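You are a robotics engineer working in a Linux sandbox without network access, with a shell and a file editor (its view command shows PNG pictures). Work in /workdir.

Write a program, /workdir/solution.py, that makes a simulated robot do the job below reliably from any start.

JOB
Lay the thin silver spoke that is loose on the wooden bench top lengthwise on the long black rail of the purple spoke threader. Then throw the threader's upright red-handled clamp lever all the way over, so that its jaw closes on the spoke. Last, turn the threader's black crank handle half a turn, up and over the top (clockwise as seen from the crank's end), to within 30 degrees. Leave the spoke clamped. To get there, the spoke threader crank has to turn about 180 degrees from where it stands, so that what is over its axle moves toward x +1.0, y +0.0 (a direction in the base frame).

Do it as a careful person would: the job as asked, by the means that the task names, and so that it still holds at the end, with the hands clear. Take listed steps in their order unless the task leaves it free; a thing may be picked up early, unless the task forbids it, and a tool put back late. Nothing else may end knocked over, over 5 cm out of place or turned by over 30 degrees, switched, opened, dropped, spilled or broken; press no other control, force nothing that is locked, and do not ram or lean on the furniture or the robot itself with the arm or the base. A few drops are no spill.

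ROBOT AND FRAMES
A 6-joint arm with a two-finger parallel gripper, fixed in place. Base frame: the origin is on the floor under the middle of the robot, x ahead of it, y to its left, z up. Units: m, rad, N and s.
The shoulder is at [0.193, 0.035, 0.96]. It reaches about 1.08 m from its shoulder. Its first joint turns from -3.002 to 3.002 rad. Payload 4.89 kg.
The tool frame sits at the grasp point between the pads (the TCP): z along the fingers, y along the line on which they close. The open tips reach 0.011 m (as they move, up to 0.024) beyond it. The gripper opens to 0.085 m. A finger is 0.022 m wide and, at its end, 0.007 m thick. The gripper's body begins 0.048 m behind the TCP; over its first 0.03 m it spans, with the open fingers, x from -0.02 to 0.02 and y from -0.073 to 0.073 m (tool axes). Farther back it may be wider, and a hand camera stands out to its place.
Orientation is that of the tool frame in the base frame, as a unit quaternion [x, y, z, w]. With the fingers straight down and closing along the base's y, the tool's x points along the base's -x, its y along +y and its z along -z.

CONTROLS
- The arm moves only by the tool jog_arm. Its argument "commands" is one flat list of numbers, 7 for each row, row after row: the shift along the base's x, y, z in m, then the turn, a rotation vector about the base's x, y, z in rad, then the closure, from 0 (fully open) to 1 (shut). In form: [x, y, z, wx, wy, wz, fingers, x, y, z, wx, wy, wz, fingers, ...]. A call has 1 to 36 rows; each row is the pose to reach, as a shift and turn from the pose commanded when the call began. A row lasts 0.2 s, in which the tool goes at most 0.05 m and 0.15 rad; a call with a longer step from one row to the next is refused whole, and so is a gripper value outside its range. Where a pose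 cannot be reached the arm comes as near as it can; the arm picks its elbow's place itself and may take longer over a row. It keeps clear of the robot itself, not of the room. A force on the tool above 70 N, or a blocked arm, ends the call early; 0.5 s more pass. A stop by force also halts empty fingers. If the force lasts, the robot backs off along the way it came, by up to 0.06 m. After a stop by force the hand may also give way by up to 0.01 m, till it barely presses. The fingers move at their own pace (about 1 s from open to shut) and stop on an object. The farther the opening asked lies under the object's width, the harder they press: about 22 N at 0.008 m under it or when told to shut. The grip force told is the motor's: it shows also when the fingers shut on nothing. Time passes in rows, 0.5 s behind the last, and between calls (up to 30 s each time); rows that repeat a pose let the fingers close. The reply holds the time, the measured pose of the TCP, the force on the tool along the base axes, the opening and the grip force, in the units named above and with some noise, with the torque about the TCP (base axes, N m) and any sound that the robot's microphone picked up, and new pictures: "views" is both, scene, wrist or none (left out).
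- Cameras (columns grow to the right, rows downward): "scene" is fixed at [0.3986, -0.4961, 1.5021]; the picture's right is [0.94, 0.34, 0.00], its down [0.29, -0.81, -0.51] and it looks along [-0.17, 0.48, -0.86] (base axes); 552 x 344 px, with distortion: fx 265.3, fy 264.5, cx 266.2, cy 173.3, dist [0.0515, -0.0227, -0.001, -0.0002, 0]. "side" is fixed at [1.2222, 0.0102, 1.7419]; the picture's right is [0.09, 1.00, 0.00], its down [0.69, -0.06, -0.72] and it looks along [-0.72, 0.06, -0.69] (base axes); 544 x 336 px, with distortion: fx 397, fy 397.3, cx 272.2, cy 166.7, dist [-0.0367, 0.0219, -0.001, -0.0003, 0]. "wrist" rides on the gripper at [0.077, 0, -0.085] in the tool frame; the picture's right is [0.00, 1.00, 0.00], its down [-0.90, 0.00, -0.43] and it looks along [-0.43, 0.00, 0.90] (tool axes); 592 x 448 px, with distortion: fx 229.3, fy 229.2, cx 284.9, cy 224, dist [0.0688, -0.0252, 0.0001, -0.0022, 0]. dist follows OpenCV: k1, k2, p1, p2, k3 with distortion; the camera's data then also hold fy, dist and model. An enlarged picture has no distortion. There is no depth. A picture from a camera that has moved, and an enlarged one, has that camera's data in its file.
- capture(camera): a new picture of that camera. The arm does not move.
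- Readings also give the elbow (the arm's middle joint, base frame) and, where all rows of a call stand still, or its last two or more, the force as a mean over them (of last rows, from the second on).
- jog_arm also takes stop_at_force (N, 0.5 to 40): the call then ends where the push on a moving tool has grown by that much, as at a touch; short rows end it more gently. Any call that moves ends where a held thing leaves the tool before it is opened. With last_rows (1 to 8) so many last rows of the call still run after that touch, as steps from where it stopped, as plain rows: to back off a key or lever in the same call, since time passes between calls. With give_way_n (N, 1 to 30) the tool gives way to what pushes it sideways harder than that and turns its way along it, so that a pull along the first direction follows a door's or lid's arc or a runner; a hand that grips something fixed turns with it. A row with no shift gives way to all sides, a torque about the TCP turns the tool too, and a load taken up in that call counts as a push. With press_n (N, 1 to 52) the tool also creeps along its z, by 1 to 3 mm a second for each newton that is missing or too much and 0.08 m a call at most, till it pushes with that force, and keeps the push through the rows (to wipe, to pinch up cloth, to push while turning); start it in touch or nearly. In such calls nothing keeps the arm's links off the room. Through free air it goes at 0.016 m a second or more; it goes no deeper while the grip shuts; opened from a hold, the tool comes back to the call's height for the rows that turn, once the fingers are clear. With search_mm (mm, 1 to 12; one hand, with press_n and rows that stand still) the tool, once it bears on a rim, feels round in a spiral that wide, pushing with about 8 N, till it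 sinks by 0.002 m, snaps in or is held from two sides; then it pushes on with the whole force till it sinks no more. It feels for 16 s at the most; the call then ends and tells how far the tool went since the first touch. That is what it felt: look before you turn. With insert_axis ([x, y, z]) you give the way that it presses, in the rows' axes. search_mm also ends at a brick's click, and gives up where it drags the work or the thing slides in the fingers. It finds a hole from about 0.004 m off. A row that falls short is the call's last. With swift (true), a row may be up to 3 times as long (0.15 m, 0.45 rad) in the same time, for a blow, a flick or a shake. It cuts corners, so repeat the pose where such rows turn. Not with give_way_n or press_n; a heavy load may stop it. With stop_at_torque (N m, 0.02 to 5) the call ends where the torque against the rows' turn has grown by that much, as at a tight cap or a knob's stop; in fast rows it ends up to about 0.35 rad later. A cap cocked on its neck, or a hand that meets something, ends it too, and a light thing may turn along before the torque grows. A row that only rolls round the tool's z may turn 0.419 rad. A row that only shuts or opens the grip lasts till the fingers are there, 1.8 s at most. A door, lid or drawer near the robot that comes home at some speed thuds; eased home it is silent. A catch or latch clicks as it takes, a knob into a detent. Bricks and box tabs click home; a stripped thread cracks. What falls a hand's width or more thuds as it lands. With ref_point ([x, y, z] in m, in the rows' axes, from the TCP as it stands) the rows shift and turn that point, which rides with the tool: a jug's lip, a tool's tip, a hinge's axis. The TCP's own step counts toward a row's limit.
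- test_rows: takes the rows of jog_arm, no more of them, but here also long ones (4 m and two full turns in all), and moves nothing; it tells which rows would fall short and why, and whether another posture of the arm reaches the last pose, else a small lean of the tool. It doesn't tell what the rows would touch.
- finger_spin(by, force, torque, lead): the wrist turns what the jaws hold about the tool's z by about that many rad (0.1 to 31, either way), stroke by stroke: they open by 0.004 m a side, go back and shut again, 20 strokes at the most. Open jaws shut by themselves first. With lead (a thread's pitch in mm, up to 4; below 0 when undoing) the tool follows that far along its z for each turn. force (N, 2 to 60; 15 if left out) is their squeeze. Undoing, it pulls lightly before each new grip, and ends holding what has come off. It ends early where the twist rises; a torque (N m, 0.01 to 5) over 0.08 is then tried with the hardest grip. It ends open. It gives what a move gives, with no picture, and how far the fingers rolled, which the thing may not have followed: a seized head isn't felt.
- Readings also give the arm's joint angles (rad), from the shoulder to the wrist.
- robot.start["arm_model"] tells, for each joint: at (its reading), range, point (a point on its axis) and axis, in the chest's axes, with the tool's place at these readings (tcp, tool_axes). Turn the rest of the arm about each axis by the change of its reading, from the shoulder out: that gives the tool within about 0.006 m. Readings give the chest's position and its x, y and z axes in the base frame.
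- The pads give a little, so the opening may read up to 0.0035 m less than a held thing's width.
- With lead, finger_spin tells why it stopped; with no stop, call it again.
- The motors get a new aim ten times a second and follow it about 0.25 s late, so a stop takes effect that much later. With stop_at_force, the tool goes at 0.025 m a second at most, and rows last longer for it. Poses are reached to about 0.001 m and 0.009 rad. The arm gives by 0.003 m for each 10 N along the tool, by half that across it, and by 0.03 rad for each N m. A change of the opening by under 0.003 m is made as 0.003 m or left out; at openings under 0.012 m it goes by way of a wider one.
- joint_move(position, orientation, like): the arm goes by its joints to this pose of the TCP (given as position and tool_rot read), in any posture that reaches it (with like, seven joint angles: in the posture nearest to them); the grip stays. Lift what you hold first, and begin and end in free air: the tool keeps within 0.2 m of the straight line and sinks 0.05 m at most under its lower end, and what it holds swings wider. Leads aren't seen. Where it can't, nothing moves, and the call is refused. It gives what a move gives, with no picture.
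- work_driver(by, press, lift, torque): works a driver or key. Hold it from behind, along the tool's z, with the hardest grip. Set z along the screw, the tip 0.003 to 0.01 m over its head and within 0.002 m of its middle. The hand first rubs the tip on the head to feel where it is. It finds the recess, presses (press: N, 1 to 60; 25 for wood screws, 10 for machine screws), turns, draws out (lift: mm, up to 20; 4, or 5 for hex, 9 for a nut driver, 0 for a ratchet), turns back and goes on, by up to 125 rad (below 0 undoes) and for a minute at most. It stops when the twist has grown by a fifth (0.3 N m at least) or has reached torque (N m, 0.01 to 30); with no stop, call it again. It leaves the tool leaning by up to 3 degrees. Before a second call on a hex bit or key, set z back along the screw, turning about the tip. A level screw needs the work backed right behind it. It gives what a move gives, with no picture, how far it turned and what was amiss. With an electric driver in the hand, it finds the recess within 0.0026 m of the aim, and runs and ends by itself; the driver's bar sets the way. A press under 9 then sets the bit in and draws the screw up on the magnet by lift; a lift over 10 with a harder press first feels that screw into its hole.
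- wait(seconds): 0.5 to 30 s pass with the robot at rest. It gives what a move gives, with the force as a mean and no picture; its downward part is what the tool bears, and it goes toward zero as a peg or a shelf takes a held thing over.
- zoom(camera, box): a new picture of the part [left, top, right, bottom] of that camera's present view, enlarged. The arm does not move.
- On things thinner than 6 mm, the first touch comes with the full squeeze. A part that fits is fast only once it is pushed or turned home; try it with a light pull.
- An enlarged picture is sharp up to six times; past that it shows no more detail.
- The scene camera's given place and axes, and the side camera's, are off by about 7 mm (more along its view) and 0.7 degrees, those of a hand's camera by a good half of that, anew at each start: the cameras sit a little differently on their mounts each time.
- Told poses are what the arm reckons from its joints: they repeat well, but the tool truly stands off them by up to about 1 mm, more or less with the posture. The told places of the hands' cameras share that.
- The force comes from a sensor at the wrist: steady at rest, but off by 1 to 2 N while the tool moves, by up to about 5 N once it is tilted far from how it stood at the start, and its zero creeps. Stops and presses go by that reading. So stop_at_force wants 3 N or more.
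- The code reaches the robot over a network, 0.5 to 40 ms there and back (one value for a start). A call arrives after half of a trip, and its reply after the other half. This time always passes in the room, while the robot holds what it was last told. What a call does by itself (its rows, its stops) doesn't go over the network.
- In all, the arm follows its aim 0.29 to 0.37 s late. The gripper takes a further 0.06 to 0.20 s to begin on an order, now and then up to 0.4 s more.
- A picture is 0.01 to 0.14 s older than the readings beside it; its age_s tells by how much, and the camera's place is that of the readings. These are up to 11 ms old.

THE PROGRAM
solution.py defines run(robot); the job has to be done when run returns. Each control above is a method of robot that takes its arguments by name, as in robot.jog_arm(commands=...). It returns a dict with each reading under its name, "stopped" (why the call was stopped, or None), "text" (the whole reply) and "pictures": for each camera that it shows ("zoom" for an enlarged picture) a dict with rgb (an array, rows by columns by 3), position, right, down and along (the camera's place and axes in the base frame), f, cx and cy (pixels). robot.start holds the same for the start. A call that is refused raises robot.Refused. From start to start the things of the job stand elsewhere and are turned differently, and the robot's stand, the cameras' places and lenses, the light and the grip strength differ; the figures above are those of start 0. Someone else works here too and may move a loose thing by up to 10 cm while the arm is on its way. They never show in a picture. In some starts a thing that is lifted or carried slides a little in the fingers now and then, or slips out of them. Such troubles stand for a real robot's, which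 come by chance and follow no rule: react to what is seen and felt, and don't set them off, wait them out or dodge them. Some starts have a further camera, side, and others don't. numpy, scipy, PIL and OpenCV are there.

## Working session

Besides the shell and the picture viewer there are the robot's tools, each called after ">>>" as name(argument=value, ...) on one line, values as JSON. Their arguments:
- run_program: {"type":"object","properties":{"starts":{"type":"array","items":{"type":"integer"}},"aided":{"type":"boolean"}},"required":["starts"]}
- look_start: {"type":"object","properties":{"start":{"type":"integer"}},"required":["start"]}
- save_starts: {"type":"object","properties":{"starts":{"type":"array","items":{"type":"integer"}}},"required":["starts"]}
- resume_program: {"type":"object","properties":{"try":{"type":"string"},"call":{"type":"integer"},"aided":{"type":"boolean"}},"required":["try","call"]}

Start 0 reads:
time: 0.0
position: [0.311, -0.4272, 1.2232]
tool_rot: [0.0, 1.0, 0.0, 0.0]
ft_force: [0.0, 0.0, 0.0]
ft_torque: [0.0, 0.0, 0.0]
gripper_width: 0.0853
grasp_force: 0.1
joint angles: [-1.314, -0.016, 0.0, 1.381, 1.365, 1.571, -1.314]
elbow: [0.065, 0.008, 1.385]
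chest position: [-0.0002, -0.0001, 0.96]
chest axes: [[1.0, 0.0004, 0.0], [-0.0004, 1.0, 0.0], [0.0, 0.0, 1.0]]
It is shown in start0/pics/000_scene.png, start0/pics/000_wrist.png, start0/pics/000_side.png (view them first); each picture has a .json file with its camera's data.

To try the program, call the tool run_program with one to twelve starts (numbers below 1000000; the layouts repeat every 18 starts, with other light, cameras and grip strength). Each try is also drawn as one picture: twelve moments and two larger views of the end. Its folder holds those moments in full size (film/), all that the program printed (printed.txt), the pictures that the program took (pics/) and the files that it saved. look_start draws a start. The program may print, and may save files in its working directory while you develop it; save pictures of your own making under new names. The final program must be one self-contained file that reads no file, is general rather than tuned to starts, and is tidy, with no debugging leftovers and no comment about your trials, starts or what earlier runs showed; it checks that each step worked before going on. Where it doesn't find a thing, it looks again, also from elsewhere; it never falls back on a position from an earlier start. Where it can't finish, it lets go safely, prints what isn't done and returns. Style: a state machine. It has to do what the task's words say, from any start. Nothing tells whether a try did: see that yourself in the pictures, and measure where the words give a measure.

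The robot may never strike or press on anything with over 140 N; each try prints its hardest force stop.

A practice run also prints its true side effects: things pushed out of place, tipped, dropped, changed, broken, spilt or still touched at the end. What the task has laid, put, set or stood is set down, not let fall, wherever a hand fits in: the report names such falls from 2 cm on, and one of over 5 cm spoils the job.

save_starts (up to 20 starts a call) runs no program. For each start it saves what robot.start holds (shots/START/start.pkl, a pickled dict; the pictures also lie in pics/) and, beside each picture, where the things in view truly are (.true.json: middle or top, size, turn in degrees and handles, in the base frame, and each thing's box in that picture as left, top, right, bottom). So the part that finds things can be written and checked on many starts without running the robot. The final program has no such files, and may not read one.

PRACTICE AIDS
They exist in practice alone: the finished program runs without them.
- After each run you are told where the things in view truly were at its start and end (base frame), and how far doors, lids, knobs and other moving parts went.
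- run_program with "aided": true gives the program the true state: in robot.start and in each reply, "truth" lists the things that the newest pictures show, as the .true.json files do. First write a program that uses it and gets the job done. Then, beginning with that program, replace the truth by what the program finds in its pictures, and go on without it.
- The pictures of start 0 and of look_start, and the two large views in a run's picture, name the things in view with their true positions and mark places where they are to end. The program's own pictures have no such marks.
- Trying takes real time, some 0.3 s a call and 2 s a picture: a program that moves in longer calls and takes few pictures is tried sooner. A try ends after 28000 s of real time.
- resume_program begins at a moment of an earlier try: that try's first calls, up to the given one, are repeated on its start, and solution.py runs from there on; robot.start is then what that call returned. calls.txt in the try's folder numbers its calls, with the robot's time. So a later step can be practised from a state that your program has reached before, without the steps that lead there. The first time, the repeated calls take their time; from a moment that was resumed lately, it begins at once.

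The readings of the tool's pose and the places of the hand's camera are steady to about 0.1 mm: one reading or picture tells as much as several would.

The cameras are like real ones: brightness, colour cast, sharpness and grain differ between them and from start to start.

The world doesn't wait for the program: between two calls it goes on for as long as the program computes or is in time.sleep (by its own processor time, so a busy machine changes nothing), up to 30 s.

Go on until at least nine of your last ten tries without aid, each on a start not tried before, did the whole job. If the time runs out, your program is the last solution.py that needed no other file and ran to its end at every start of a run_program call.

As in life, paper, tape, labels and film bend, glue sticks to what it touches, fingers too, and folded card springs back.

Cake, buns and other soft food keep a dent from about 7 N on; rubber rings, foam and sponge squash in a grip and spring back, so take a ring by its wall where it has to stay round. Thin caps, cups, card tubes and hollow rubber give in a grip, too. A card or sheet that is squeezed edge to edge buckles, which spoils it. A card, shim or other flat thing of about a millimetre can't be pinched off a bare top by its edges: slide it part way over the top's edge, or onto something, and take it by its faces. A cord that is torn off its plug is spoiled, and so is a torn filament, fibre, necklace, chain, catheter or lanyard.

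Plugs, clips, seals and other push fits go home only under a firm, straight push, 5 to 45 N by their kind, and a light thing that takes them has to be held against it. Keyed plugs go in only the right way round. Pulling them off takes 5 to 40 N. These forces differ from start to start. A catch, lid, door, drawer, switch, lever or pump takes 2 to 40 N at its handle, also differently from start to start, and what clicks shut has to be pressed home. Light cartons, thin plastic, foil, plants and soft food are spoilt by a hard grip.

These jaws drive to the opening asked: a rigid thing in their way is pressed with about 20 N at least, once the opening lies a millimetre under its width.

```bash
cd /workdir; ls -laR . | head -50; cat start0/pics/*.json; nproc; python3 -c "import cv2, scipy, numpy; print(cv2.__version__, scipy.__version__, numpy.__version__)"; pip list 2>/dev/null
```

```text
.:
total 16
drwxr-xr-x  4 agent agent 4096 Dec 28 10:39 .
drwxr-xr-x 22 root  root  4096 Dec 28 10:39 ..
drwxr-xr-x  2 agent agent 4096 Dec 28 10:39 pics
drwxr-xr-x  3 agent agent 4096 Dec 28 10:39 start0

./pics:
total 8
drwxr-xr-x 2 agent agent 4096 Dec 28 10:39 .
drwxr-xr-x 4 agent agent 4096 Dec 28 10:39 ..

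./start0:
total 12
drwxr-xr-x 3 agent agent 4096 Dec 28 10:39 .
drwxr-xr-x 4 agent agent 4096 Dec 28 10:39 ..
drwxr-xr-x 2 agent agent 4096 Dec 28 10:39 pics

./start0/pics:
total 892
drwxr-xr-x 2 agent agent   4096 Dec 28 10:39 .
drwxr-xr-x 3 agent agent   4096 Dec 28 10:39 ..
-rw-r--r-- 1 agent agent    274 Jan  1  1970 000_scene.json
-rw-r--r-- 1 agent agent 278017 Jan  1  1970 000_scene.png
-rw-r--r-- 1 agent agent    275 Jan  1  1970 000_side.json
-rw-r--r-- 1 agent agent 267227 Jan  1  1970 000_side.png
-rw-r--r-- 1 agent agent    277 Jan  1  1970 000_wrist.json
-rw-r--r-- 1 agent agent 343689 Jan  1  1970 000_wrist.png
{"position": [0.3986, -0.4961, 1.5021], "right": [0.942, 0.3357, 0.0], "down": [0.2894, -0.812, -0.5069], "along": [-0.1702, 0.4775, -0.862], "f": 265.3, "cx": 266.2, "cy": 173.3, "fy": 264.5, "dist": [0.0515, -0.0227, -0.001, -0.0002, 0], "model": "radial", "age_s": 0.048}{"position": [1.2222, 0.0102, 1.7419], "right": [0.0885, 0.9961, 0.0], "down": [0.6886, -0.0612, -0.7225], "along": [-0.7197, 0.064, -0.6913], "f": 397.0, "cx": 272.2, "cy": 166.7, "fy": 397.3, "dist": [-0.0367, 0.0219, -0.001, -0.0003, 0], "model": "radial", "age_s": 0.045}{"position": [0.2349, -0.4267, 1.3071], "right": [0.0006, 1.0, -0.0002], "down": [0.9027, -0.0004, 0.4303], "along": [0.4303, -0.0004, -0.9027], "f": 229.3, "cx": 284.9, "cy": 224.0, "fy": 229.2, "dist": [0.0688, -0.0252, 0.0001, -0.0022, 0], "model": "radial", "age_s": 0.048}2
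4.12.0 1.16.1 2.3.5
```

View /workdir/start0/pics/000_scene.png

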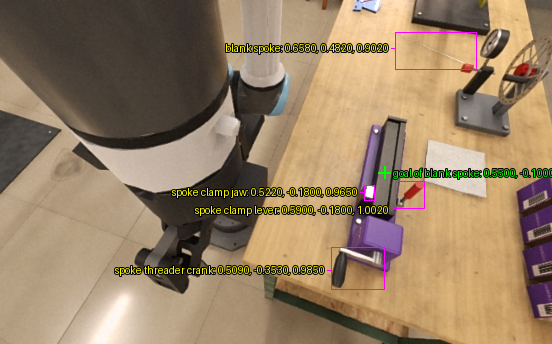

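View /workdir/start0/pics/000_wrist.png

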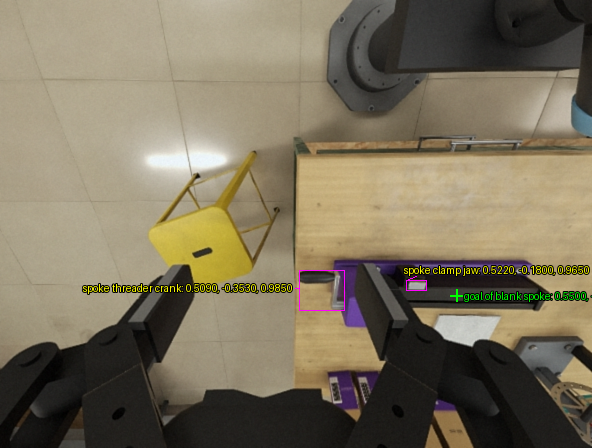

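View /workdir/start0/pics/000_side.png

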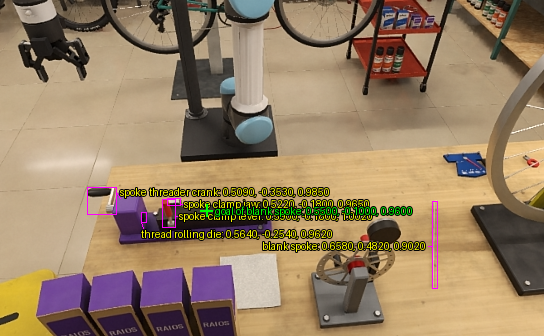

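>>> save_starts(starts=[0,1,2,3,4,5,6,7,8,9,10,11,12,13,14,15,16,17])

```text
shots/0: start.pkl, pics/000_scene.true.json, pics/000_wrist.true.json, pics/000_side.true.json
start 1: the simulator could not run this start; take another
start 2: the simulator could not run this start; take another
shots/3: start.pkl, pics/000_scene.true.json, pics/000_wrist.true.json, pics/000_side.true.json
shots/4: start.pkl, pics/000_scene.true.json, pics/000_wrist.true.json, pics/000_side.true.json
shots/5: start.pkl, pics/000_scene.true.json, pics/000_wrist.true.json, pics/000_side.true.json
shots/6: start.pkl, pics/000_scene.true.json, pics/000_wrist.true.json, pics/000_side.true.json
shots/7: start.pkl, pics/000_scene.true.json, pics/000_wrist.true.json, pics/000_side.true.json
shots/8: start.pkl, pics/000_scene.true.json, pics/000_wrist.true.json, pics/000_side.true.json
shots/9: start.pkl, pics/000_scene.true.json, pics/000_wrist.true.json, pics/000_side.true.json
shots/10: start.pkl, pics/000_scene.true.json, pics/000_wrist.true.json, pics/000_side.true.json
shots/11: start.pkl, pics/000_scene.true.json, pics/000_wrist.true.json, pics/000_side.true.json
shots/12: start.pkl, pics/000_scene.true.json, pics/000_wrist.true.json, pics/000_side.true.json
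shots/13: start.pkl, pics/000_scene.true.json, pics/000_wrist.true.json, pics/000_side.true.json
shots/14: start.pkl, pics/000_scene.true.json, pics/000_wrist.true.json, pics/000_side.true.json
shots/15: start.pkl, pics/000_scene.true.json, pics/000_wrist.true.json, pics/000_side.true.json
start 16: the simulator could not run this start; take another
shots/17: start.pkl, pics/000_scene.true.json, pics/000_wrist.true.json, pics/000_side.true.json
```

```bash
cd /workdir; ls shots/0 shots/0/pics; cat shots/0/pics/*.true.json; python3 -c "
import pickle
d=pickle.load(open('shots/0/start.pkl','rb'))
for k,v in d.items():
    if k!='pictures': print(k,v)
for k,v in d['pictures'].items():
    print(k,{a:(b if a!='rgb' else b.shape) for a,b in v.items()})
"
```

```text
shots/0:
pics
start.pkl

shots/0/pics:
000_scene.json
000_scene.png
000_scene.true.json
000_side.json
000_side.png
000_side.true.json
000_wrist.json
000_wrist.png
000_wrist.true.json
{"time_s": 0.0, "things": [{"name": "blank spoke", "centre": [0.658, 0.482, 0.902], "size": [0.283, 0.003, 0.004], "yaw": -22.0, "tilt": 0, "foot_top_z": [0.9, 0.904], "box": [395, 32, 476, 69]}, {"name": "spoke threader rail", "top": [0.55, -0.1, 0.96], "size": [0.1, 0.03], "yaw": -90.0}, {"name": "spoke clamp lever", "centre": [0.59, -0.18, 1.002], "handles": [[0.59, -0.18, 1.025]], "moves": "turns", "axis": [0.0, 1.0, 0.0], "pivot": [0.59, -0.18, 0.96], "now": 0.0, "shut_open": [0.0, 60.0], "box": [395, 181, 424, 208]}, {"name": "spoke threader crank", "centre": [0.509, -0.353, 0.985], "handles": [[0.49, -0.372, 0.985]], "moves": "turns", "axis": [0.0, 1.0, 0.0], "pivot": [0.55, -0.316, 0.985], "now": 90.0, "shut_open": [0.0, 360.0], "box": [331, 247, 384, 289]}, {"name": "thread rolling die", "centre": [0.564, -0.254, 0.962],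 "moves": "turns", "axis": [0.0, -1.0, 0.0], "pivot": [0.564, -0.249, 0.962], "now": 90.0, "shut_open": [0.0, 360.0]}, {"name": "spoke clamp jaw", "centre": [0.522, -0.18, 0.965], "moves": "slides", "axis": [1.0, 0.0, 0.0], "now": 0.0, "shut_open": [0.0, 0.034], "box": [364, 185, 374, 200]}]}{"time_s": 0.0, "things": [{"name": "blank spoke", "centre": [0.658, 0.482, 0.902], "size": [0.283, 0.003, 0.004], "yaw": -22.0, "tilt": 0, "foot_top_z": [0.9, 0.904], "box": [432, 201, 437, 288]}, {"name": "spoke threader rail", "top": [0.55, -0.1, 0.96], "size": [0.1, 0.03], "yaw": -90.0}, {"name": "spoke clamp lever", "centre": [0.59, -0.18, 1.002], "handles": [[0.59, -0.18, 1.025]], "moves": "turns", "axis": [0.0, 1.0, 0.0], "pivot": [0.59, -0.18, 0.96], "now": 0.0, "shut_open": [0.0, 60.0], "box": [162, 199, 175, 227]}, {"name": "spoke threader crank", "centre": [0.509, -0.353, 0.985], "handles": [[0.49, -0.372, 0.985]], "moves": "turns", "axis": [0.0, 1.0, 0.0], "pivot": [0.55, -0.316, 0.985], "now": 90.0, "shut_open": [0.0, 360.0], "box": [87, 187, 116, 214]}, {"name": "thread rolling die", "centre": [0.564, -0.254, 0.962], "moves": "turns", "axis": [0.0, -1.0, 0.0], "pivot": [0.564, -0.249, 0.962], "now": 90.0, "shut_open": [0.0, 360.0], "box": [141, 212, 146, 222]}, {"name": "spoke clamp jaw", "centre": [0.522, -0.18, 0.965], "moves": "slides", "axis": [1.0, 0.0, 0.0], "now": 0.0, "shut_open": [0.0, 0.034], "box": [167, 198, 180, 205]}]}{"time_s": 0.0, "things": [{"name": "blank spoke", "centre": [0.658, 0.482, 0.902], "size": [0.283, 0.003, 0.004], "yaw": -22.0, "tilt": 0, "foot_top_z": [0.9, 0.904]}, {"name": "spoke threader rail", "top": [0.55, -0.1, 0.96], "size": [0.1, 0.03], "yaw": -90.0}, {"name": "spoke clamp lever", "centre": [0.59, -0.18, 1.002], "handles": [[0.59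, -0.18, 1.025]], "moves": "turns", "axis": [0.0, 1.0, 0.0], "pivot": [0.59, -0.18, 0.96], "now": 0.0, "shut_open": [0.0, 60.0]}, {"name": "spoke threader crank", "centre": [0.509, -0.353, 0.985], "handles": [[0.49, -0.372, 0.985]], "moves": "turns", "axis": [0.0, 1.0, 0.0], "pivot": [0.55, -0.316, 0.985], "now": 90.0, "shut_open": [0.0, 360.0], "box": [299, 270, 344, 310]}, {"name": "thread rolling die", "centre": [0.564, -0.254, 0.962], "moves": "turns", "axis": [0.0, -1.0, 0.0], "pivot": [0.564, -0.249, 0.962], "now": 90.0, "shut_open": [0.0, 360.0]}, {"name": "spoke clamp jaw", "centre": [0.522, -0.18, 0.965], "moves": "slides", "axis": [1.0, 0.0, 0.0], "now": 0.0, "shut_open": [0.0, 0.034], "box": [406, 280, 426, 290]}]}stopped None
text time: 0.0
position: [0.311, -0.4272, 1.2232]
tool_rot: [0.0, 1.0, 0.0, 0.0]
ft_force: [0.0, 0.0, 0.0]
ft_torque: [0.0, 0.0, 0.0]
gripper_width: 0.0853
grasp_force: 0.1
joint angles: [-1.314, -0.016, 0.0, 1.381, 1.365, 1.571, -1.314]
elbow: [0.065, 0.008, 1.385]
chest position: [-0.0002, -0.0001, 0.96]
chest axes: [[1.0, 0.0004, 0.0], [-0.0004, 1.0, 0.0], [0.0, 0.0, 1.0]]
time 0.0
position [0.311, -0.4272, 1.2232]
tool_rot [0.0, 1.0, 0.0, 0.0]
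ft_force [0.0, 0.0, 0.0]
ft_torque [0.0, 0.0, 0.0]
gripper_width 0.0853
grasp_force 0.1
joint angles [-1.314, -0.016, 0.0, 1.381, 1.365, 1.571, -1.314]
elbow [0.065, 0.008, 1.385]
chest position [-0.0002, -0.0001, 0.96]
chest axes [[1.0, 0.0004, 0.0], [-0.0004, 1.0, 0.0], [0.0, 0.0, 1.0]]
arm_model {'at': [-1.31423, -0.01571, 0.0, 1.38038, 1.36485, 1.57097, -1.31476], 'range': [[-2.96706, 2.96706], [-1.65806, 1.95477], [0.0, 0.0], [0.03491, 2.86234], [-1.15192, 4.76475], [-2.96706, 2.96706], [-3.05433, 3.05433]], 'point': [[0.06, 0.0, 0.0], [0.1935, 0.035, 0.0], [0.1935, 0.035, 0.0], [0.0651, 0.0083, 0.4249], [0.1624, -0.3629, 0.5052], [0.2853, -0.3307, 0.5052], [0.3106, -0.4274, 0.4052]], 'axis': [[0.0, 0.0, 1.0], [0.9673, 0.2537, 0.0], [0.0, 0.0, 0.0], [0.9673, 0.2537, 0.0], [-0.9673, -0.2537, 0.0], [-0.2537, 0.9673, -0.0003], [-0.0001, -0.0003, -1.0]], 'slides': [False, False, False, False, False, False, False], 'tcp': [0.3106, -0.4275, 0.2632], 'tool_axes': [[-1.0, -0.0004, 0.0001], [-0.0004, 1.0, -0.0003], [-0.0001, -0.0003, -1.0]]}
scene {'position': array([ 0.3986, -0.4961,  1.5021]), 'right': array([0.942 , 0.3357, 0.    ]), 'down': array([ 0.2894, -0.812 , -0.5069]), 'along': array([-0.1702,  0.4775, -0.862 ]), 'f': 265.3, 'cx': 266.2, 'cy': 173.3, 'fy': 264.5, 'dist': array([ 0.0515, -0.0227, -0.001 , -0.0002,  0.    ]), 'model': 'radial', 'age_s': 0.048, 'rgb': (344, 552, 3)}
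wrist {'position': array([ 0.2349, -0.4267,  1.3071]), 'right': array([ 6.e-04,  1.e+00, -2.e-04]), 'down': array([ 9.027e-01, -4.000e-04,  4.303e-01]), 'along': array([ 4.303e-01, -4.000e-04, -9.027e-01]), 'f': 229.3, 'cx': 284.9, 'cy': 224.0, 'fy': 229.2, 'dist': array([ 0.0688, -0.0252,  0.0001, -0.0022,  0.    ]), 'model': 'radial', 'age_s': 0.048, 'rgb': (448, 592, 3)}
side {'position': array([1.2222, 0.0102, 1.7419]), 'right': array([0.0885, 0.9961, 0.    ]), 'down': array([ 0.6886, -0.0612, -0.7225]), 'along': array([-0.7197,  0.064 , -0.6913]), 'f': 397.0, 'cx': 272.2, 'cy': 166.7, 'fy': 397.3, 'dist': array([-0.0367,  0.0219, -0.001 , -0.0003,  0.    ]), 'model': 'radial', 'age_s': 0.045, 'rgb': (336, 544, 3)}
```

```bash
cd /workdir; cat > summ.py <<'E'
import pickle,json,glob,os,sys
import numpy as np
for s in sorted(int(x) for x in os.listdir('shots')):
    p=f'shots/{s}/start.pkl'
    if not os.path.exists(p): continue
    d=pickle.load(open(p,'rb'))
    t=json.load(open(f'shots/{s}/pics/000_scene.true.json'))['things']
    print('==',s,d['position'],d['tool_rot'],'chest',d['chest position'],d['chest axes'][0],list(d['pictures']), 'J',d['joint angles'])
    for k,v in d['pictures'].items():
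        print('   cam',k,v['position'],v['along'],v['f'],v['rgb'].shape)
    for x in t:
        print('   ',{k:v for k,v in x.items() if k not in('moves','shut_open','foot_top_z')})
E
python3 summ.py
```

```text
== 0 [0.311, -0.4272, 1.2232] [0.0, 1.0, 0.0, 0.0] chest [-0.0002, -0.0001, 0.96] [1.0, 0.0004, 0.0] ['scene', 'wrist', 'side'] J [-1.314, -0.016, 0.0, 1.381, 1.365, 1.571, -1.314]
   cam scene [ 0.3986 -0.4961  1.5021] [-0.1702  0.4775 -0.862 ] 265.3 (344, 552, 3)
   cam wrist [ 0.2349 -0.4267  1.3071] [ 4.303e-01 -4.000e-04 -9.027e-01] 229.3 (448, 592, 3)
   cam side [1.2222 0.0102 1.7419] [-0.7197  0.064  -0.6913] 397.0 (336, 544, 3)
    {'name': 'blank spoke', 'centre': [0.658, 0.482, 0.902], 'size': [0.283, 0.003, 0.004], 'yaw': -22.0, 'tilt': 0, 'box': [395, 32, 476, 69]}
    {'name': 'spoke threader rail', 'top': [0.55, -0.1, 0.96], 'size': [0.1, 0.03], 'yaw': -90.0}
    {'name': 'spoke clamp lever', 'centre': [0.59, -0.18, 1.002], 'handles': [[0.59, -0.18, 1.025]], 'axis': [0.0, 1.0, 0.0], 'pivot': [0.59, -0.18, 0.96], 'now': 0.0, 'box': [395, 181, 424, 208]}
    {'name': 'spoke threader crank', 'centre': [0.509, -0.353, 0.985], 'handles': [[0.49, -0.372, 0.985]], 'axis': [0.0, 1.0, 0.0], 'pivot': [0.55, -0.316, 0.985], 'now': 90.0, 'box': [331, 247, 384, 289]}
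    {'name': 'thread rolling die', 'centre': [0.564, -0.254, 0.962], 'axis': [0.0, -1.0, 0.0], 'pivot': [0.564, -0.249, 0.962], 'now': 90.0}
    {'name': 'spoke clamp jaw', 'centre': [0.522, -0.18, 0.965], 'axis': [1.0, 0.0, 0.0], 'now': 0.0, 'box': [364, 185, 374, 200]}
== 3 [0.343, -0.3275, 1.302] [0.0, 1.0, 0.0, 0.0] chest [0.0, -0.0001, 0.9598] [1.0, 0.0, 0.0] ['scene', 'wrist', 'side'] J [-1.173, -0.108, 0.0, 1.253, 1.147, 1.571, -1.173]
   cam scene [ 0.0565 -0.6473  1.5049] [ 0.7878  0.3302 -0.5199] 275.6 (344, 552, 3)
   cam wrist [ 0.2657 -0.3273  1.386 ] [ 4.309e-01 -8.000e-04 -9.024e-01] 229.3 (448, 592, 3)
   cam side [ 1.1392 -0.0245  1.6804] [-0.7699  0.0563 -0.6357] 433.1 (336, 544, 3)
    {'name': 'blank spoke', 'centre': [0.56, 0.345, 0.902], 'size': [0.283, 0.003, 0.004], 'yaw': -99.0, 'tilt': 0, 'box': [51, 185, 92, 210]}
    {'name': 'spoke threader rail', 'top': [0.55, -0.1, 0.96], 'size': [0.1, 0.03], 'yaw': -90.0}
    {'name': 'spoke clamp lever', 'centre': [0.59, -0.18, 1.002], 'handles': [[0.59, -0.18, 1.025]], 'axis': [0.0, 1.0, 0.0], 'pivot': [0.59, -0.18, 0.96], 'now': 0.0, 'box': [185, 191, 195, 217]}
    {'name': 'spoke threader crank', 'centre': [0.509, -0.353, 0.985], 'handles': [[0.49, -0.372, 0.985]], 'axis': [0.0, 1.0, 0.0], 'pivot': [0.55, -0.316, 0.985], 'now': 90.0, 'box': [213, 224, 240, 255]}
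    {'name': 'spoke clamp jaw', 'centre': [0.522, -0.18, 0.965], 'axis': [1.0, 0.0, 0.0], 'now': 0.0, 'box': [171, 224, 183, 231]}
    {'name': 'thread rolling die', 'centre': [0.564, -0.254, 0.962], 'axis': [0.0, -1.0, 0.0], 'pivot': [0.564, -0.249, 0.962], 'now': 90.0}
== 4 [0.4578, -0.1251, 1.2676] [-0.001, 1.0, -0.001, 0.001] chest [-0.0001, 0.0002, 0.9601] [1.0, 0.0, 0.0] ['scene', 'wrist', 'side'] J [-0.632, -0.178, 0.0, 1.407, 1.232, 1.571, -0.632]
   cam scene [0.2243 0.4982 1.6625] [ 0.5313 -0.2203 -0.818 ] 241.3 (344, 552, 3)
   cam wrist [ 0.3805 -0.1244  1.3516] [ 0.4313 -0.001  -0.9022] 229.3 (448, 592, 3)
   cam side [1.2495 0.3629 1.5953] [-0.8102 -0.2006 -0.5508] 433.1 (336, 544, 3)
    {'name': 'blank spoke', 'centre': [0.485, 0.559, 0.902], 'size': [0.283, 0.003, 0.004], 'yaw': 149.0, 'tilt': 0, 'box': [201, 218, 227, 313]}
    {'name': 'spoke threader rail', 'top': [0.6, -0.05, 0.96], 'size': [0.1, 0.03], 'yaw': -90.0}
    {'name': 'spoke clamp lever', 'centre': [0.64, -0.13, 1.002], 'handles': [[0.64, -0.13, 1.025]], 'axis': [0.0, 1.0, 0.0], 'pivot': [0.64, -0.13, 0.96], 'now': 0.0, 'box': [369, 130, 383, 149]}
    {'name': 'spoke threader crank', 'centre': [0.559, -0.303, 0.985], 'handles': [[0.54, -0.322, 0.985]], 'axis': [0.0, 1.0, 0.0], 'pivot': [0.6, -0.266, 0.985], 'now': 90.0, 'box': [413, 134, 442, 151]}
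    {'name': 'spoke clamp jaw', 'centre': [0.572, -0.13, 0.965], 'axis': [1.0, 0.0, 0.0], 'now': 0.0, 'box': [379, 156, 388, 162]}
    {'name': 'thread rolling die', 'centre': [0.614, -0.204, 0.962], 'axis': [0.0, -1.0, 0.0], 'pivot': [0.614, -0.199, 0.962], 'now': 90.0, 'box': [389, 142, 395, 148]}
== 5 [0.4609, 0.1129, 1.2819] [0.0, 1.0, 0.0, 0.0] chest [-0.0, 0.0002, 0.9601] [1.0, 0.0004, 0.0] ['scene', 'wrist', 'side'] J [-0.054, -0.166, 0.0, 1.358, 1.194, 1.571, -0.052]
   cam scene [ 0.0515 -0.6434  1.5045] [ 0.179   0.8081 -0.5612] 279.6 (344, 552, 3)
   cam wrist [0.3847 0.1123 1.3659] [ 0.4299 -0.     -0.9028] 229.3 (448, 592, 3)
   cam side [ 1.2026 -0.2132  2.1187] [-0.571   0.2172 -0.7917] 433.1 (336, 544, 3)
    {'name': 'blank spoke', 'centre': [0.5, 0.532, 0.902], 'size': [0.283, 0.003, 0.004], 'yaw': -38.0, 'tilt': 0, 'box': [271, 125, 324, 137]}
    {'name': 'spoke threader rail', 'top': [0.6, -0.05, 0.96], 'size': [0.1, 0.03], 'yaw': -90.0}
    {'name': 'spoke clamp lever', 'centre': [0.64, -0.13, 1.002], 'handles': [[0.64, -0.13, 1.025]], 'axis': [0.0, 1.0, 0.0], 'pivot': [0.64, -0.13, 0.96], 'now': 0.0, 'box': [412, 181, 427, 208]}
    {'name': 'spoke threader crank', 'centre': [0.559, -0.303, 0.985], 'handles': [[0.54, -0.322, 0.985]], 'axis': [0.0, 1.0, 0.0], 'pivot': [0.6, -0.266, 0.985], 'now': 90.0, 'box': [419, 231, 450, 268]}
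    {'name': 'spoke clamp jaw', 'centre': [0.572, -0.13, 0.965], 'axis': [1.0, 0.0, 0.0], 'now': 0.0, 'box': [389, 202, 400, 211]}
== 6 [0.3258, -0.2112, 1.3057] [0.0, 1.0, 0.001, 0.0] chest [-0.0002, -0.0, 0.9598] [1.0, 0.0004, 0.0] ['scene', 'wrist', 'side'] J [-1.079, -0.319, 0.0, 1.401, 1.08, 1.571, -1.079]
   cam scene [ 0.2253 -0.4967  1.5039] [ 0.646   0.4048 -0.6471] 254.9 (344, 552, 3)
   cam wrist [ 0.2493 -0.2121  1.3897] [ 4.297e-01  6.000e-04 -9.030e-01] 229.3 (448, 592, 3)
   cam side [0.7215 0.4263 1.7782] [-0.3016 -0.517  -0.8011] 328.5 (336, 544, 3)
    {'name': 'blank spoke', 'centre': [0.622, 0.195, 0.902], 'size': [0.283, 0.003, 0.004], 'yaw': -27.0, 'tilt': 0, 'box': [116, 159, 200, 185]}
    {'name': 'spoke threader rail', 'top': [0.55, -0.1, 0.96], 'size': [0.1, 0.03], 'yaw': -90.0}
    {'name': 'spoke clamp lever', 'centre': [0.59, -0.18, 1.002], 'handles': [[0.59, -0.18, 1.025]], 'axis': [0.0, 1.0, 0.0], 'pivot': [0.59, -0.18, 0.96], 'now': 0.0, 'box': [234, 186, 243, 213]}
    {'name': 'spoke threader crank', 'centre': [0.509, -0.353, 0.985], 'handles': [[0.49, -0.372, 0.985]], 'axis': [0.0, 1.0, 0.0], 'pivot': [0.55, -0.316, 0.985], 'now': 90.0, 'box': [264, 232, 294, 277]}
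    {'name': 'spoke clamp jaw', 'centre': [0.522, -0.18, 0.965], 'axis': [1.0, 0.0, 0.0], 'now': 0.0, 'box': [217, 219, 230, 230]}
    {'name': 'thread rolling die', 'centre': [0.564, -0.254, 0.962], 'axis': [0.0, -1.0, 0.0], 'pivot': [0.564, -0.249, 0.962], 'now': 90.0}
== 7 [0.112, -0.461, 1.1998] [0.0, 1.0, 0.0, 0.0] chest [-0.0001, 0.0, 0.96] [1.0, 0.0, 0.0] ['scene', 'wrist', 'side'] J [-1.752, -0.103, 0.0, 1.522, 1.419, 1.571, -1.752]
   cam scene [ 0.0514 -0.6466  1.6619] [ 0.1719  0.4176 -0.8922] 242.4 (344, 552, 3)
   cam wrist [ 0.0345 -0.4606  1.284 ] [ 4.300e-01  3.000e-04 -9.028e-01] 229.3 (448, 592, 3)
   cam side [ 1.1893 -0.4274  1.7222] [-0.6943  0.1278 -0.7083] 310.7 (336, 544, 3)
    {'name': 'blank spoke', 'centre': [0.837, -0.255, 0.902], 'size': [0.283, 0.003, 0.004], 'yaw': -4.0, 'tilt': 0, 'box': [378, 103, 441, 121]}
    {'name': 'spoke threader rail', 'top': [0.389, -0.46, 0.96], 'size': [0.1, 0.03], 'yaw': -135.0}
    {'name': 'spoke clamp lever', 'centre': [0.361, -0.544, 1.002], 'handles': [[0.361, -0.544, 1.025]], 'axis': [0.71, 0.71, 0.0], 'pivot': [0.361, -0.544, 0.96], 'now': 0.0, 'box': [345, 205, 361, 221]}
    {'name': 'spoke threader crank', 'centre': [0.181, -0.609, 0.985], 'handles': [[0.154, -0.61, 0.985]], 'axis': [0.71, 0.71, 0.0], 'pivot': [0.236, -0.612, 0.985], 'now': 90.0, 'box': [289, 249, 329, 277]}
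    {'name': 'spoke clamp jaw', 'centre': [0.313, -0.496, 0.965], 'axis': [0.71, -0.71, 0.0], 'now': 0.0, 'box': [323, 202, 331, 213]}
    {'name': 'thread rolling die', 'centre': [0.29, -0.579, 0.962], 'axis': [-0.71, -0.71, 0.0], 'pivot': [0.294, -0.575, 0.962], 'now': 90.0}
== 8 [0.386, -0.0423, 1.2978] [0.0, 1.0, 0.0, 0.0] chest [-0.0001, -0.0, 0.9599] [1.0, 0.0, 0.0] ['scene', 'wrist', 'side'] J [-0.548, -0.354, 0.0, 1.445, 1.091, 1.571, -0.548]
   cam scene [ 0.2232 -0.6449  1.5036] [ 0.3989  0.6211 -0.6747] 242.2 (344, 552, 3)
   cam wrist [ 0.3101 -0.0425  1.3809] [ 0.4314 -0.0011 -0.9021] 229.3 (448, 592, 3)
   cam side [ 0.0921 -0.8792  1.559 ] [ 0.442   0.6785 -0.5868] 368.7 (336, 544, 3)
    {'name': 'blank spoke', 'centre': [0.467, -0.233, 0.902], 'size': [0.283, 0.003, 0.004], 'yaw': 49.0, 'tilt': 0, 'box': [255, 180, 270, 251]}
    {'name': 'spoke threader rail', 'top': [0.6, -0.35, 0.96], 'size': [0.1, 0.03], 'yaw': -90.0}
    {'name': 'spoke clamp lever', 'centre': [0.64, -0.43, 1.002], 'handles': [[0.64, -0.43, 1.025]], 'axis': [0.0, 1.0, 0.0], 'pivot': [0.64, -0.43, 0.96], 'now': 0.0, 'box': [352, 194, 366, 221]}
    {'name': 'spoke threader crank', 'centre': [0.559, -0.603, 0.985], 'handles': [[0.54, -0.622, 0.985]], 'axis': [0.0, 1.0, 0.0], 'pivot': [0.6, -0.566, 0.985], 'now': 90.0, 'box': [377, 255, 413, 311]}
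== 9 [0.1973, -0.3341, 1.2711] [-0.001, 1.0, 0.0, 0.0] chest [0.0001, -0.0002, 0.9599] [1.0, 0.0004, 0.0] ['scene', 'wrist', 'side'] J [-1.56, -0.305, 0.0, 1.491, 1.185, 1.571, -1.562]
   cam scene [0.4008 0.4946 1.6631] [ 0.0994 -0.6574 -0.747 ] 230.0 (344, 552, 3)
   cam wrist [ 0.1214 -0.3341  1.3552] [ 4.297e-01  6.000e-04 -9.030e-01] 229.3 (448, 592, 3)
   cam side [ 1.0215 -0.1125  1.7367] [-0.6874  0.0638 -0.7234] 433.1 (336, 544, 3)
    {'name': 'blank spoke', 'centre': [0.493, 0.302, 0.902], 'size': [0.283, 0.003, 0.004], 'yaw': 29.0, 'tilt': 0, 'box': [196, 274, 288, 311]}
    {'name': 'spoke threader rail', 'top': [0.55, -0.15, 0.96], 'size': [0.1, 0.03], 'yaw': -90.0}
    {'name': 'spoke clamp lever', 'centre': [0.59, -0.23, 1.002], 'handles': [[0.59, -0.23, 1.025]], 'axis': [0.0, 1.0, 0.0], 'pivot': [0.59, -0.23, 0.96], 'now': 0.0, 'box': [243, 139, 249, 157]}
    {'name': 'spoke threader crank', 'centre': [0.509, -0.403, 0.985], 'handles': [[0.49, -0.422, 0.985]], 'axis': [0.0, 1.0, 0.0], 'pivot': [0.55, -0.366, 0.985], 'now': 90.0, 'box': [259, 121, 277, 133]}
== 10 [0.309, -0.3798, 1.2955] [0.0, 1.0, 0.0, 0.0] chest [0.0001, 0.0, 0.9601] [1.0, 0.0004, 0.0] ['scene', 'wrist', 'side'] J [-1.29, -0.063, 0.0, 1.232, 1.169, 1.571, -1.29]
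   cam scene [ 0.2201 -0.6436  1.5041] [ 0.0104  0.7854 -0.6189] 220.3 (344, 552, 3)
   cam wrist [ 0.2324 -0.3795  1.3798] [ 0.4305 -0.0014 -0.9026] 229.3 (448, 592, 3)
   cam side [0.6401 0.6564 1.7816] [-0.3206 -0.5923 -0.7392] 296.4 (336, 544, 3)
    {'name': 'blank spoke', 'centre': [0.363, 0.357, 0.902], 'size': [0.283, 0.003, 0.004], 'yaw': -67.0, 'tilt': 0}
    {'name': 'spoke threader rail', 'top': [0.55, -0.1, 0.96], 'size': [0.1, 0.03], 'yaw': -90.0}
    {'name': 'spoke clamp lever', 'centre': [0.59, -0.18, 1.002], 'handles': [[0.59, -0.18, 1.025]], 'axis': [0.0, 1.0, 0.0], 'pivot': [0.59, -0.18, 0.96], 'now': 0.0, 'box': [378, 203, 394, 228]}
    {'name': 'spoke threader crank', 'centre': [0.509, -0.353, 0.985], 'handles': [[0.49, -0.372, 0.985]], 'axis': [0.0, 1.0, 0.0], 'pivot': [0.55, -0.316, 0.985], 'now': 90.0, 'box': [367, 257, 401, 294]}
    {'name': 'thread rolling die', 'centre': [0.564, -0.254, 0.962], 'axis': [0.0, -1.0, 0.0], 'pivot': [0.564, -0.249, 0.962], 'now': 90.0}
    {'name': 'spoke clamp jaw', 'centre': [0.522, -0.18, 0.965], 'axis': [1.0, 0.0, 0.0], 'now': 0.0, 'box': [357, 218, 365, 228]}
== 11 [0.22, -0.4201, 1.2385] [0.0, 1.0, 0.0, 0.0] chest [-0.0001, -0.0001, 0.96] [1.0, -0.0002, 0.0] ['scene', 'wrist', 'side'] J [-1.51, -0.119, 0.0, 1.435, 1.316, 1.571, -1.51]
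   cam scene [ 0.0555 -0.6504  1.5032] [ 0.6786 -0.0485 -0.7329] 204.7 (344, 552, 3)
   cam wrist [ 0.1424 -0.4201  1.3227] [ 4.283e-01  4.000e-04 -9.037e-01] 229.3 (448, 592, 3)
   cam side [0.8205 0.2791 1.7866] [-0.4045 -0.5197 -0.7525] 315.1 (336, 544, 3)
    {'name': 'blank spoke', 'centre': [0.742, -0.234, 0.902], 'size': [0.283, 0.003, 0.004], 'yaw': -149.0, 'tilt': 0, 'box': [150, 139, 169, 177]}
    {'name': 'spoke threader rail', 'top': [0.353, -0.424, 0.96], 'size': [0.1, 0.03], 'yaw': -135.0}
    {'name': 'spoke clamp lever', 'centre': [0.325, -0.509, 1.002], 'handles': [[0.325, -0.509, 1.025]], 'axis': [0.71, 0.71, 0.0], 'pivot': [0.325, -0.509, 0.96], 'now': 0.0, 'box': [199, 220, 214, 243]}
    {'name': 'spoke threader crank', 'centre': [0.145, -0.574, 0.985], 'handles': [[0.119, -0.574, 0.985]], 'axis': [0.71, 0.71, 0.0], 'pivot': [0.201, -0.577, 0.985], 'now': 90.0, 'box': [210, 280, 240, 344]}
    {'name': 'spoke clamp jaw', 'centre': [0.277, -0.461, 0.965], 'axis': [0.71, -0.71, 0.0], 'now': 0.0, 'box': [182, 250, 193, 263]}
    {'name': 'thread rolling die', 'centre': [0.255, -0.543, 0.962], 'axis': [-0.71, -0.71, 0.0], 'pivot': [0.258, -0.54, 0.962], 'now': 90.0}
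== 12 [0.3996, 0.1902, 1.2586] [0.0, 1.0, 0.0, 0.0] chest [-0.0001, -0.0001, 0.9601] [1.0, 0.0, 0.0] ['scene', 'wrist', 'side'] J [0.159, -0.25, 0.0, 1.485, 1.237, 1.571, 0.159]
   cam scene [ 0.2262 -0.6465  1.5052] [ 0.7575  0.4334 -0.4882] 234.5 (344, 552, 3)
   cam wrist [0.3233 0.1907 1.3426] [ 0.4301  0.0017 -0.9028] 229.3 (448, 592, 3)
   cam side [ 1.1557 -0.2993  1.6707] [-0.712   0.3496 -0.609 ] 402.5 (336, 544, 3)
    {'name': 'blank spoke', 'centre': [0.605, 0.528, 0.902], 'size': [0.283, 0.003, 0.004], 'yaw': -13.0, 'tilt': 0, 'box': [46, 176, 120, 201]}
    {'name': 'spoke threader rail', 'top': [0.55, -0.1, 0.96], 'size': [0.1, 0.03], 'yaw': -90.0}
    {'name': 'spoke clamp lever', 'centre': [0.59, -0.18, 1.002], 'handles': [[0.59, -0.18, 1.025]], 'axis': [0.0, 1.0, 0.0], 'pivot': [0.59, -0.18, 0.96], 'now': 0.0, 'box': [189, 213, 200, 238]}
    {'name': 'spoke threader crank', 'centre': [0.509, -0.353, 0.985], 'handles': [[0.49, -0.372, 0.985]], 'axis': [0.0, 1.0, 0.0], 'pivot': [0.55, -0.316, 0.985], 'now': 90.0, 'box': [208, 251, 233, 289]}
    {'name': 'gauge needle', 'centre': [0.722, 0.295, 1.07], 'axis': [1.0, 0.0, 0.0], 'pivot': [0.725, 0.295, 1.06], 'now': 135.0}
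    {'name': 'rotor feeler', 'centre': [0.714, 0.275, 0.995], 'handles': [[0.707, 0.275, 0.995]], 'axis': [1.0, 0.0, 0.0], 'now': 0.0, 'box': [133, 168, 152, 178]}
    {'name': 'rotor on the gauge', 'centre': [0.797, 0.217, 1.05], 'handles': [[0.77, 0.185, 1.05]], 'axis': [1.0, 0.0, 0.0], 'pivot': [0.8, 0.22, 1.05], 'now': 0.0, 'box': [147, 141, 174, 175]}
== 13 [0.4549, -0.1349, 1.2275] [0.0, 1.0, -0.001, 0.0] chest [-0.0003, 0.0, 0.9601] [1.0, 0.0, 0.0] ['scene', 'wrist', 'side'] J [-0.656, -0.204, 0.0, 1.534, 1.332, 1.573, -0.656]
   cam scene [ 0.22   -0.6447  1.503 ] [-0.0098  0.6492 -0.7605] 221.0 (344, 552, 3)
   cam wrist [ 0.3773 -0.1351  1.3116] [ 0.4313 -0.0028 -0.9022] 229.3 (448, 592, 3)
   cam side [ 1.222 -0.148  1.579] [-0.8144  0.2137 -0.5395] 433.1 (336, 544, 3)
    {'name': 'blank spoke', 'centre': [0.466, 0.518, 0.902], 'size': [0.283, 0.003, 0.004], 'yaw': 135.0, 'tilt': 0}
    {'name': 'spoke threader rail', 'top': [0.6, -0.05, 0.96], 'size': [0.1, 0.03], 'yaw': -90.0}
    {'name': 'spoke clamp lever', 'centre': [0.64, -0.13, 1.002], 'handles': [[0.64, -0.13, 1.025]], 'axis': [0.0, 1.0, 0.0], 'pivot': [0.64, -0.13, 0.96], 'now': 0.0, 'box': [391, 142, 410, 166]}
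    {'name': 'spoke threader crank', 'centre': [0.559, -0.303, 0.985], 'handles': [[0.54, -0.322, 0.985]], 'axis': [0.0, 1.0, 0.0], 'pivot': [0.6, -0.266, 0.985], 'now': 90.0, 'box': [377, 189, 409, 219]}
    {'name': 'spoke clamp jaw', 'centre': [0.572, -0.13, 0.965], 'axis': [1.0, 0.0, 0.0], 'now': 0.0, 'box': [369, 158, 378, 166]}
    {'name': 'thread rolling die', 'centre': [0.614, -0.204, 0.962], 'axis': [0.0, -1.0, 0.0], 'pivot': [0.614, -0.199, 0.962], 'now': 90.0}
== 14 [0.3855, 0.0438, 1.3195] [0.002, 1.0, 0.001, 0.0] chest [0.0, -0.0001, 0.9599] [1.0, 0.0004, 0.0] ['scene', 'wrist', 'side'] J [-0.288, -0.33, 0.0, 1.367, 1.035, 1.569, -0.284]
   cam scene [ 0.0531 -0.4955  1.663 ] [ 0.3842  0.5439 -0.746 ] 261.2 (344, 552, 3)
   cam wrist [0.3091 0.043  1.4034] [ 4.305e-01 -7.000e-04 -9.026e-01] 229.3 (448, 592, 3)
   cam side [ 0.1253 -0.634   1.7095] [ 0.3585  0.6297 -0.6891] 342.0 (336, 544, 3)
    {'name': 'blank spoke', 'centre': [0.633, 0.445, 0.902], 'size': [0.283, 0.003, 0.004], 'yaw': -62.0, 'tilt': 0, 'box': [232, 105, 280, 120]}
    {'name': 'spoke threader rail', 'top': [0.55, -0.1, 0.96], 'size': [0.1, 0.03], 'yaw': -90.0}
    {'name': 'spoke clamp lever', 'centre': [0.59, -0.18, 1.002], 'handles': [[0.59, -0.18, 1.025]], 'axis': [0.0, 1.0, 0.0], 'pivot': [0.59, -0.18, 0.96], 'now': 0.0, 'box': [340, 169, 351, 191]}
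    {'name': 'spoke threader crank', 'centre': [0.509, -0.353, 0.985], 'handles': [[0.49, -0.372, 0.985]], 'axis': [0.0, 1.0, 0.0], 'pivot': [0.55, -0.316, 0.985], 'now': 90.0, 'box': [357, 214, 381, 251]}
    {'name': 'spoke clamp jaw', 'centre': [0.522, -0.18, 0.965], 'axis': [1.0, 0.0, 0.0], 'now': 0.0, 'box': [325, 191, 334, 200]}
== 15 [0.285, -0.379, 1.3257] [0.0, 1.0, 0.0, 0.0] chest [0.0002, 0.0001, 0.96] [1.0, 0.0004, 0.0] ['scene', 'wrist', 'side'] J [-1.344, -0.061, 0.0, 1.145, 1.084, 1.571, -1.346]
   cam scene [ 0.0552 -0.4962  1.5041] [ 0.6357  0.4595 -0.6203] 227.7 (344, 552, 3)
   cam wrist [ 0.2083 -0.3798  1.41  ] [ 4.305e-01  8.000e-04 -9.026e-01] 229.3 (448, 592, 3)
   cam side [1.151  0.0639 1.7388] [-0.7569  0.0094 -0.6534] 422.4 (336, 544, 3)
    {'name': 'blank spoke', 'centre': [0.572, 0.423, 0.902], 'size': [0.283, 0.003, 0.004], 'yaw': -84.0, 'tilt': 0}
    {'name': 'spoke threader rail', 'top': [0.55, -0.05, 0.96], 'size': [0.1, 0.03], 'yaw': -90.0}
    {'name': 'spoke clamp lever', 'centre': [0.59, -0.13, 1.002], 'handles': [[0.59, -0.13, 1.025]], 'axis': [0.0, 1.0, 0.0], 'pivot': [0.59, -0.13, 0.96], 'now': 0.0, 'box': [266, 162, 272, 184]}
    {'name': 'spoke threader crank', 'centre': [0.509, -0.303, 0.985], 'handles': [[0.49, -0.322, 0.985]], 'axis': [0.0, 1.0, 0.0], 'pivot': [0.55, -0.266, 0.985], 'now': 90.0, 'box': [289, 196, 312, 224]}
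== 17 [0.326, -0.2105, 1.2889] [0.0, 1.0, 0.0, 0.0] chest [0.0, -0.0001, 0.9601] [1.0, 0.0004, 0.0] ['scene', 'wrist', 'side'] J [-1.075, -0.339, 0.0, 1.461, 1.122, 1.571, -1.077]
   cam scene [ 0.0536 -0.4945  1.5044] [ 0.4451  0.6759 -0.5874] 223.9 (344, 552, 3)
   cam wrist [ 0.2484 -0.2107  1.3729] [ 4.303e-01 -5.000e-04 -9.027e-01] 229.3 (448, 592, 3)
   cam side [ 1.1456 -0.3269  1.605 ] [-0.754   0.3083 -0.58  ] 433.1 (336, 544, 3)
    {'name': 'blank spoke', 'centre': [0.413, 0.447, 0.902], 'size': [0.283, 0.003, 0.004], 'yaw': -69.0, 'tilt': 0}
    {'name': 'spoke threader rail', 'top': [0.6, -0.1, 0.96], 'size': [0.1, 0.03], 'yaw': -90.0}
    {'name': 'spoke clamp lever', 'centre': [0.64, -0.18, 1.002], 'handles': [[0.64, -0.18, 1.025]], 'axis': [0.0, 1.0, 0.0], 'pivot': [0.64, -0.18, 0.96], 'now': 0.0, 'box': [351, 180, 363, 203]}
    {'name': 'spoke threader crank', 'centre': [0.559, -0.353, 0.985], 'handles': [[0.54, -0.372, 0.985]], 'axis': [0.0, 1.0, 0.0], 'pivot': [0.6, -0.316, 0.985], 'now': 90.0, 'box': [374, 223, 403, 260]}
    {'name': 'spoke clamp jaw', 'centre': [0.572, -0.18, 0.965], 'axis': [1.0, 0.0, 0.0], 'now': 0.0, 'box': [336, 203, 346, 211]}
    {'name': 'thread rolling die', 'centre': [0.614, -0.254, 0.962], 'axis': [0.0, -1.0, 0.0], 'pivot': [0.614, -0.249, 0.962], 'now': 90.0}
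```

```bash
cd /workdir; mkdir -p v; cat > mont.py <<'E'
import pickle,cv2,numpy as np,os,sys
ss=[s for s in sorted(int(x) for x in os.listdir('shots')) if os.path.exists(f'shots/{s}/start.pkl')]
for k in range(0,len(ss),3):
    rows=[]
    for s in ss[k:k+3]:
        d=pickle.load(open(f'shots/{s}/start.pkl','rb'))
        ims=[]
        for c in ('scene','side','wrist'):
            if c in d['pictures']:
                im=d['pictures'][c]['rgb'][:,:,::-1].copy()
            else: im=np.zeros((336,544,3),np.uint8)
            im=np.pad(im,((0,448-im.shape[0]),(0,0),(0,0)))
            cv2.putText(im,f'{s} {c}',(5,20),0,0.6,(0,255,0),2)
            ims.append(im)
        rows.append(np.hstack(ims))
    cv2.imwrite(f'v/m{k//3}.png',np.vstack(rows))
E
python3 mont.py; ls v
```

```text
m0.png
m1.png
m2.png
m3.png
m4.png
```

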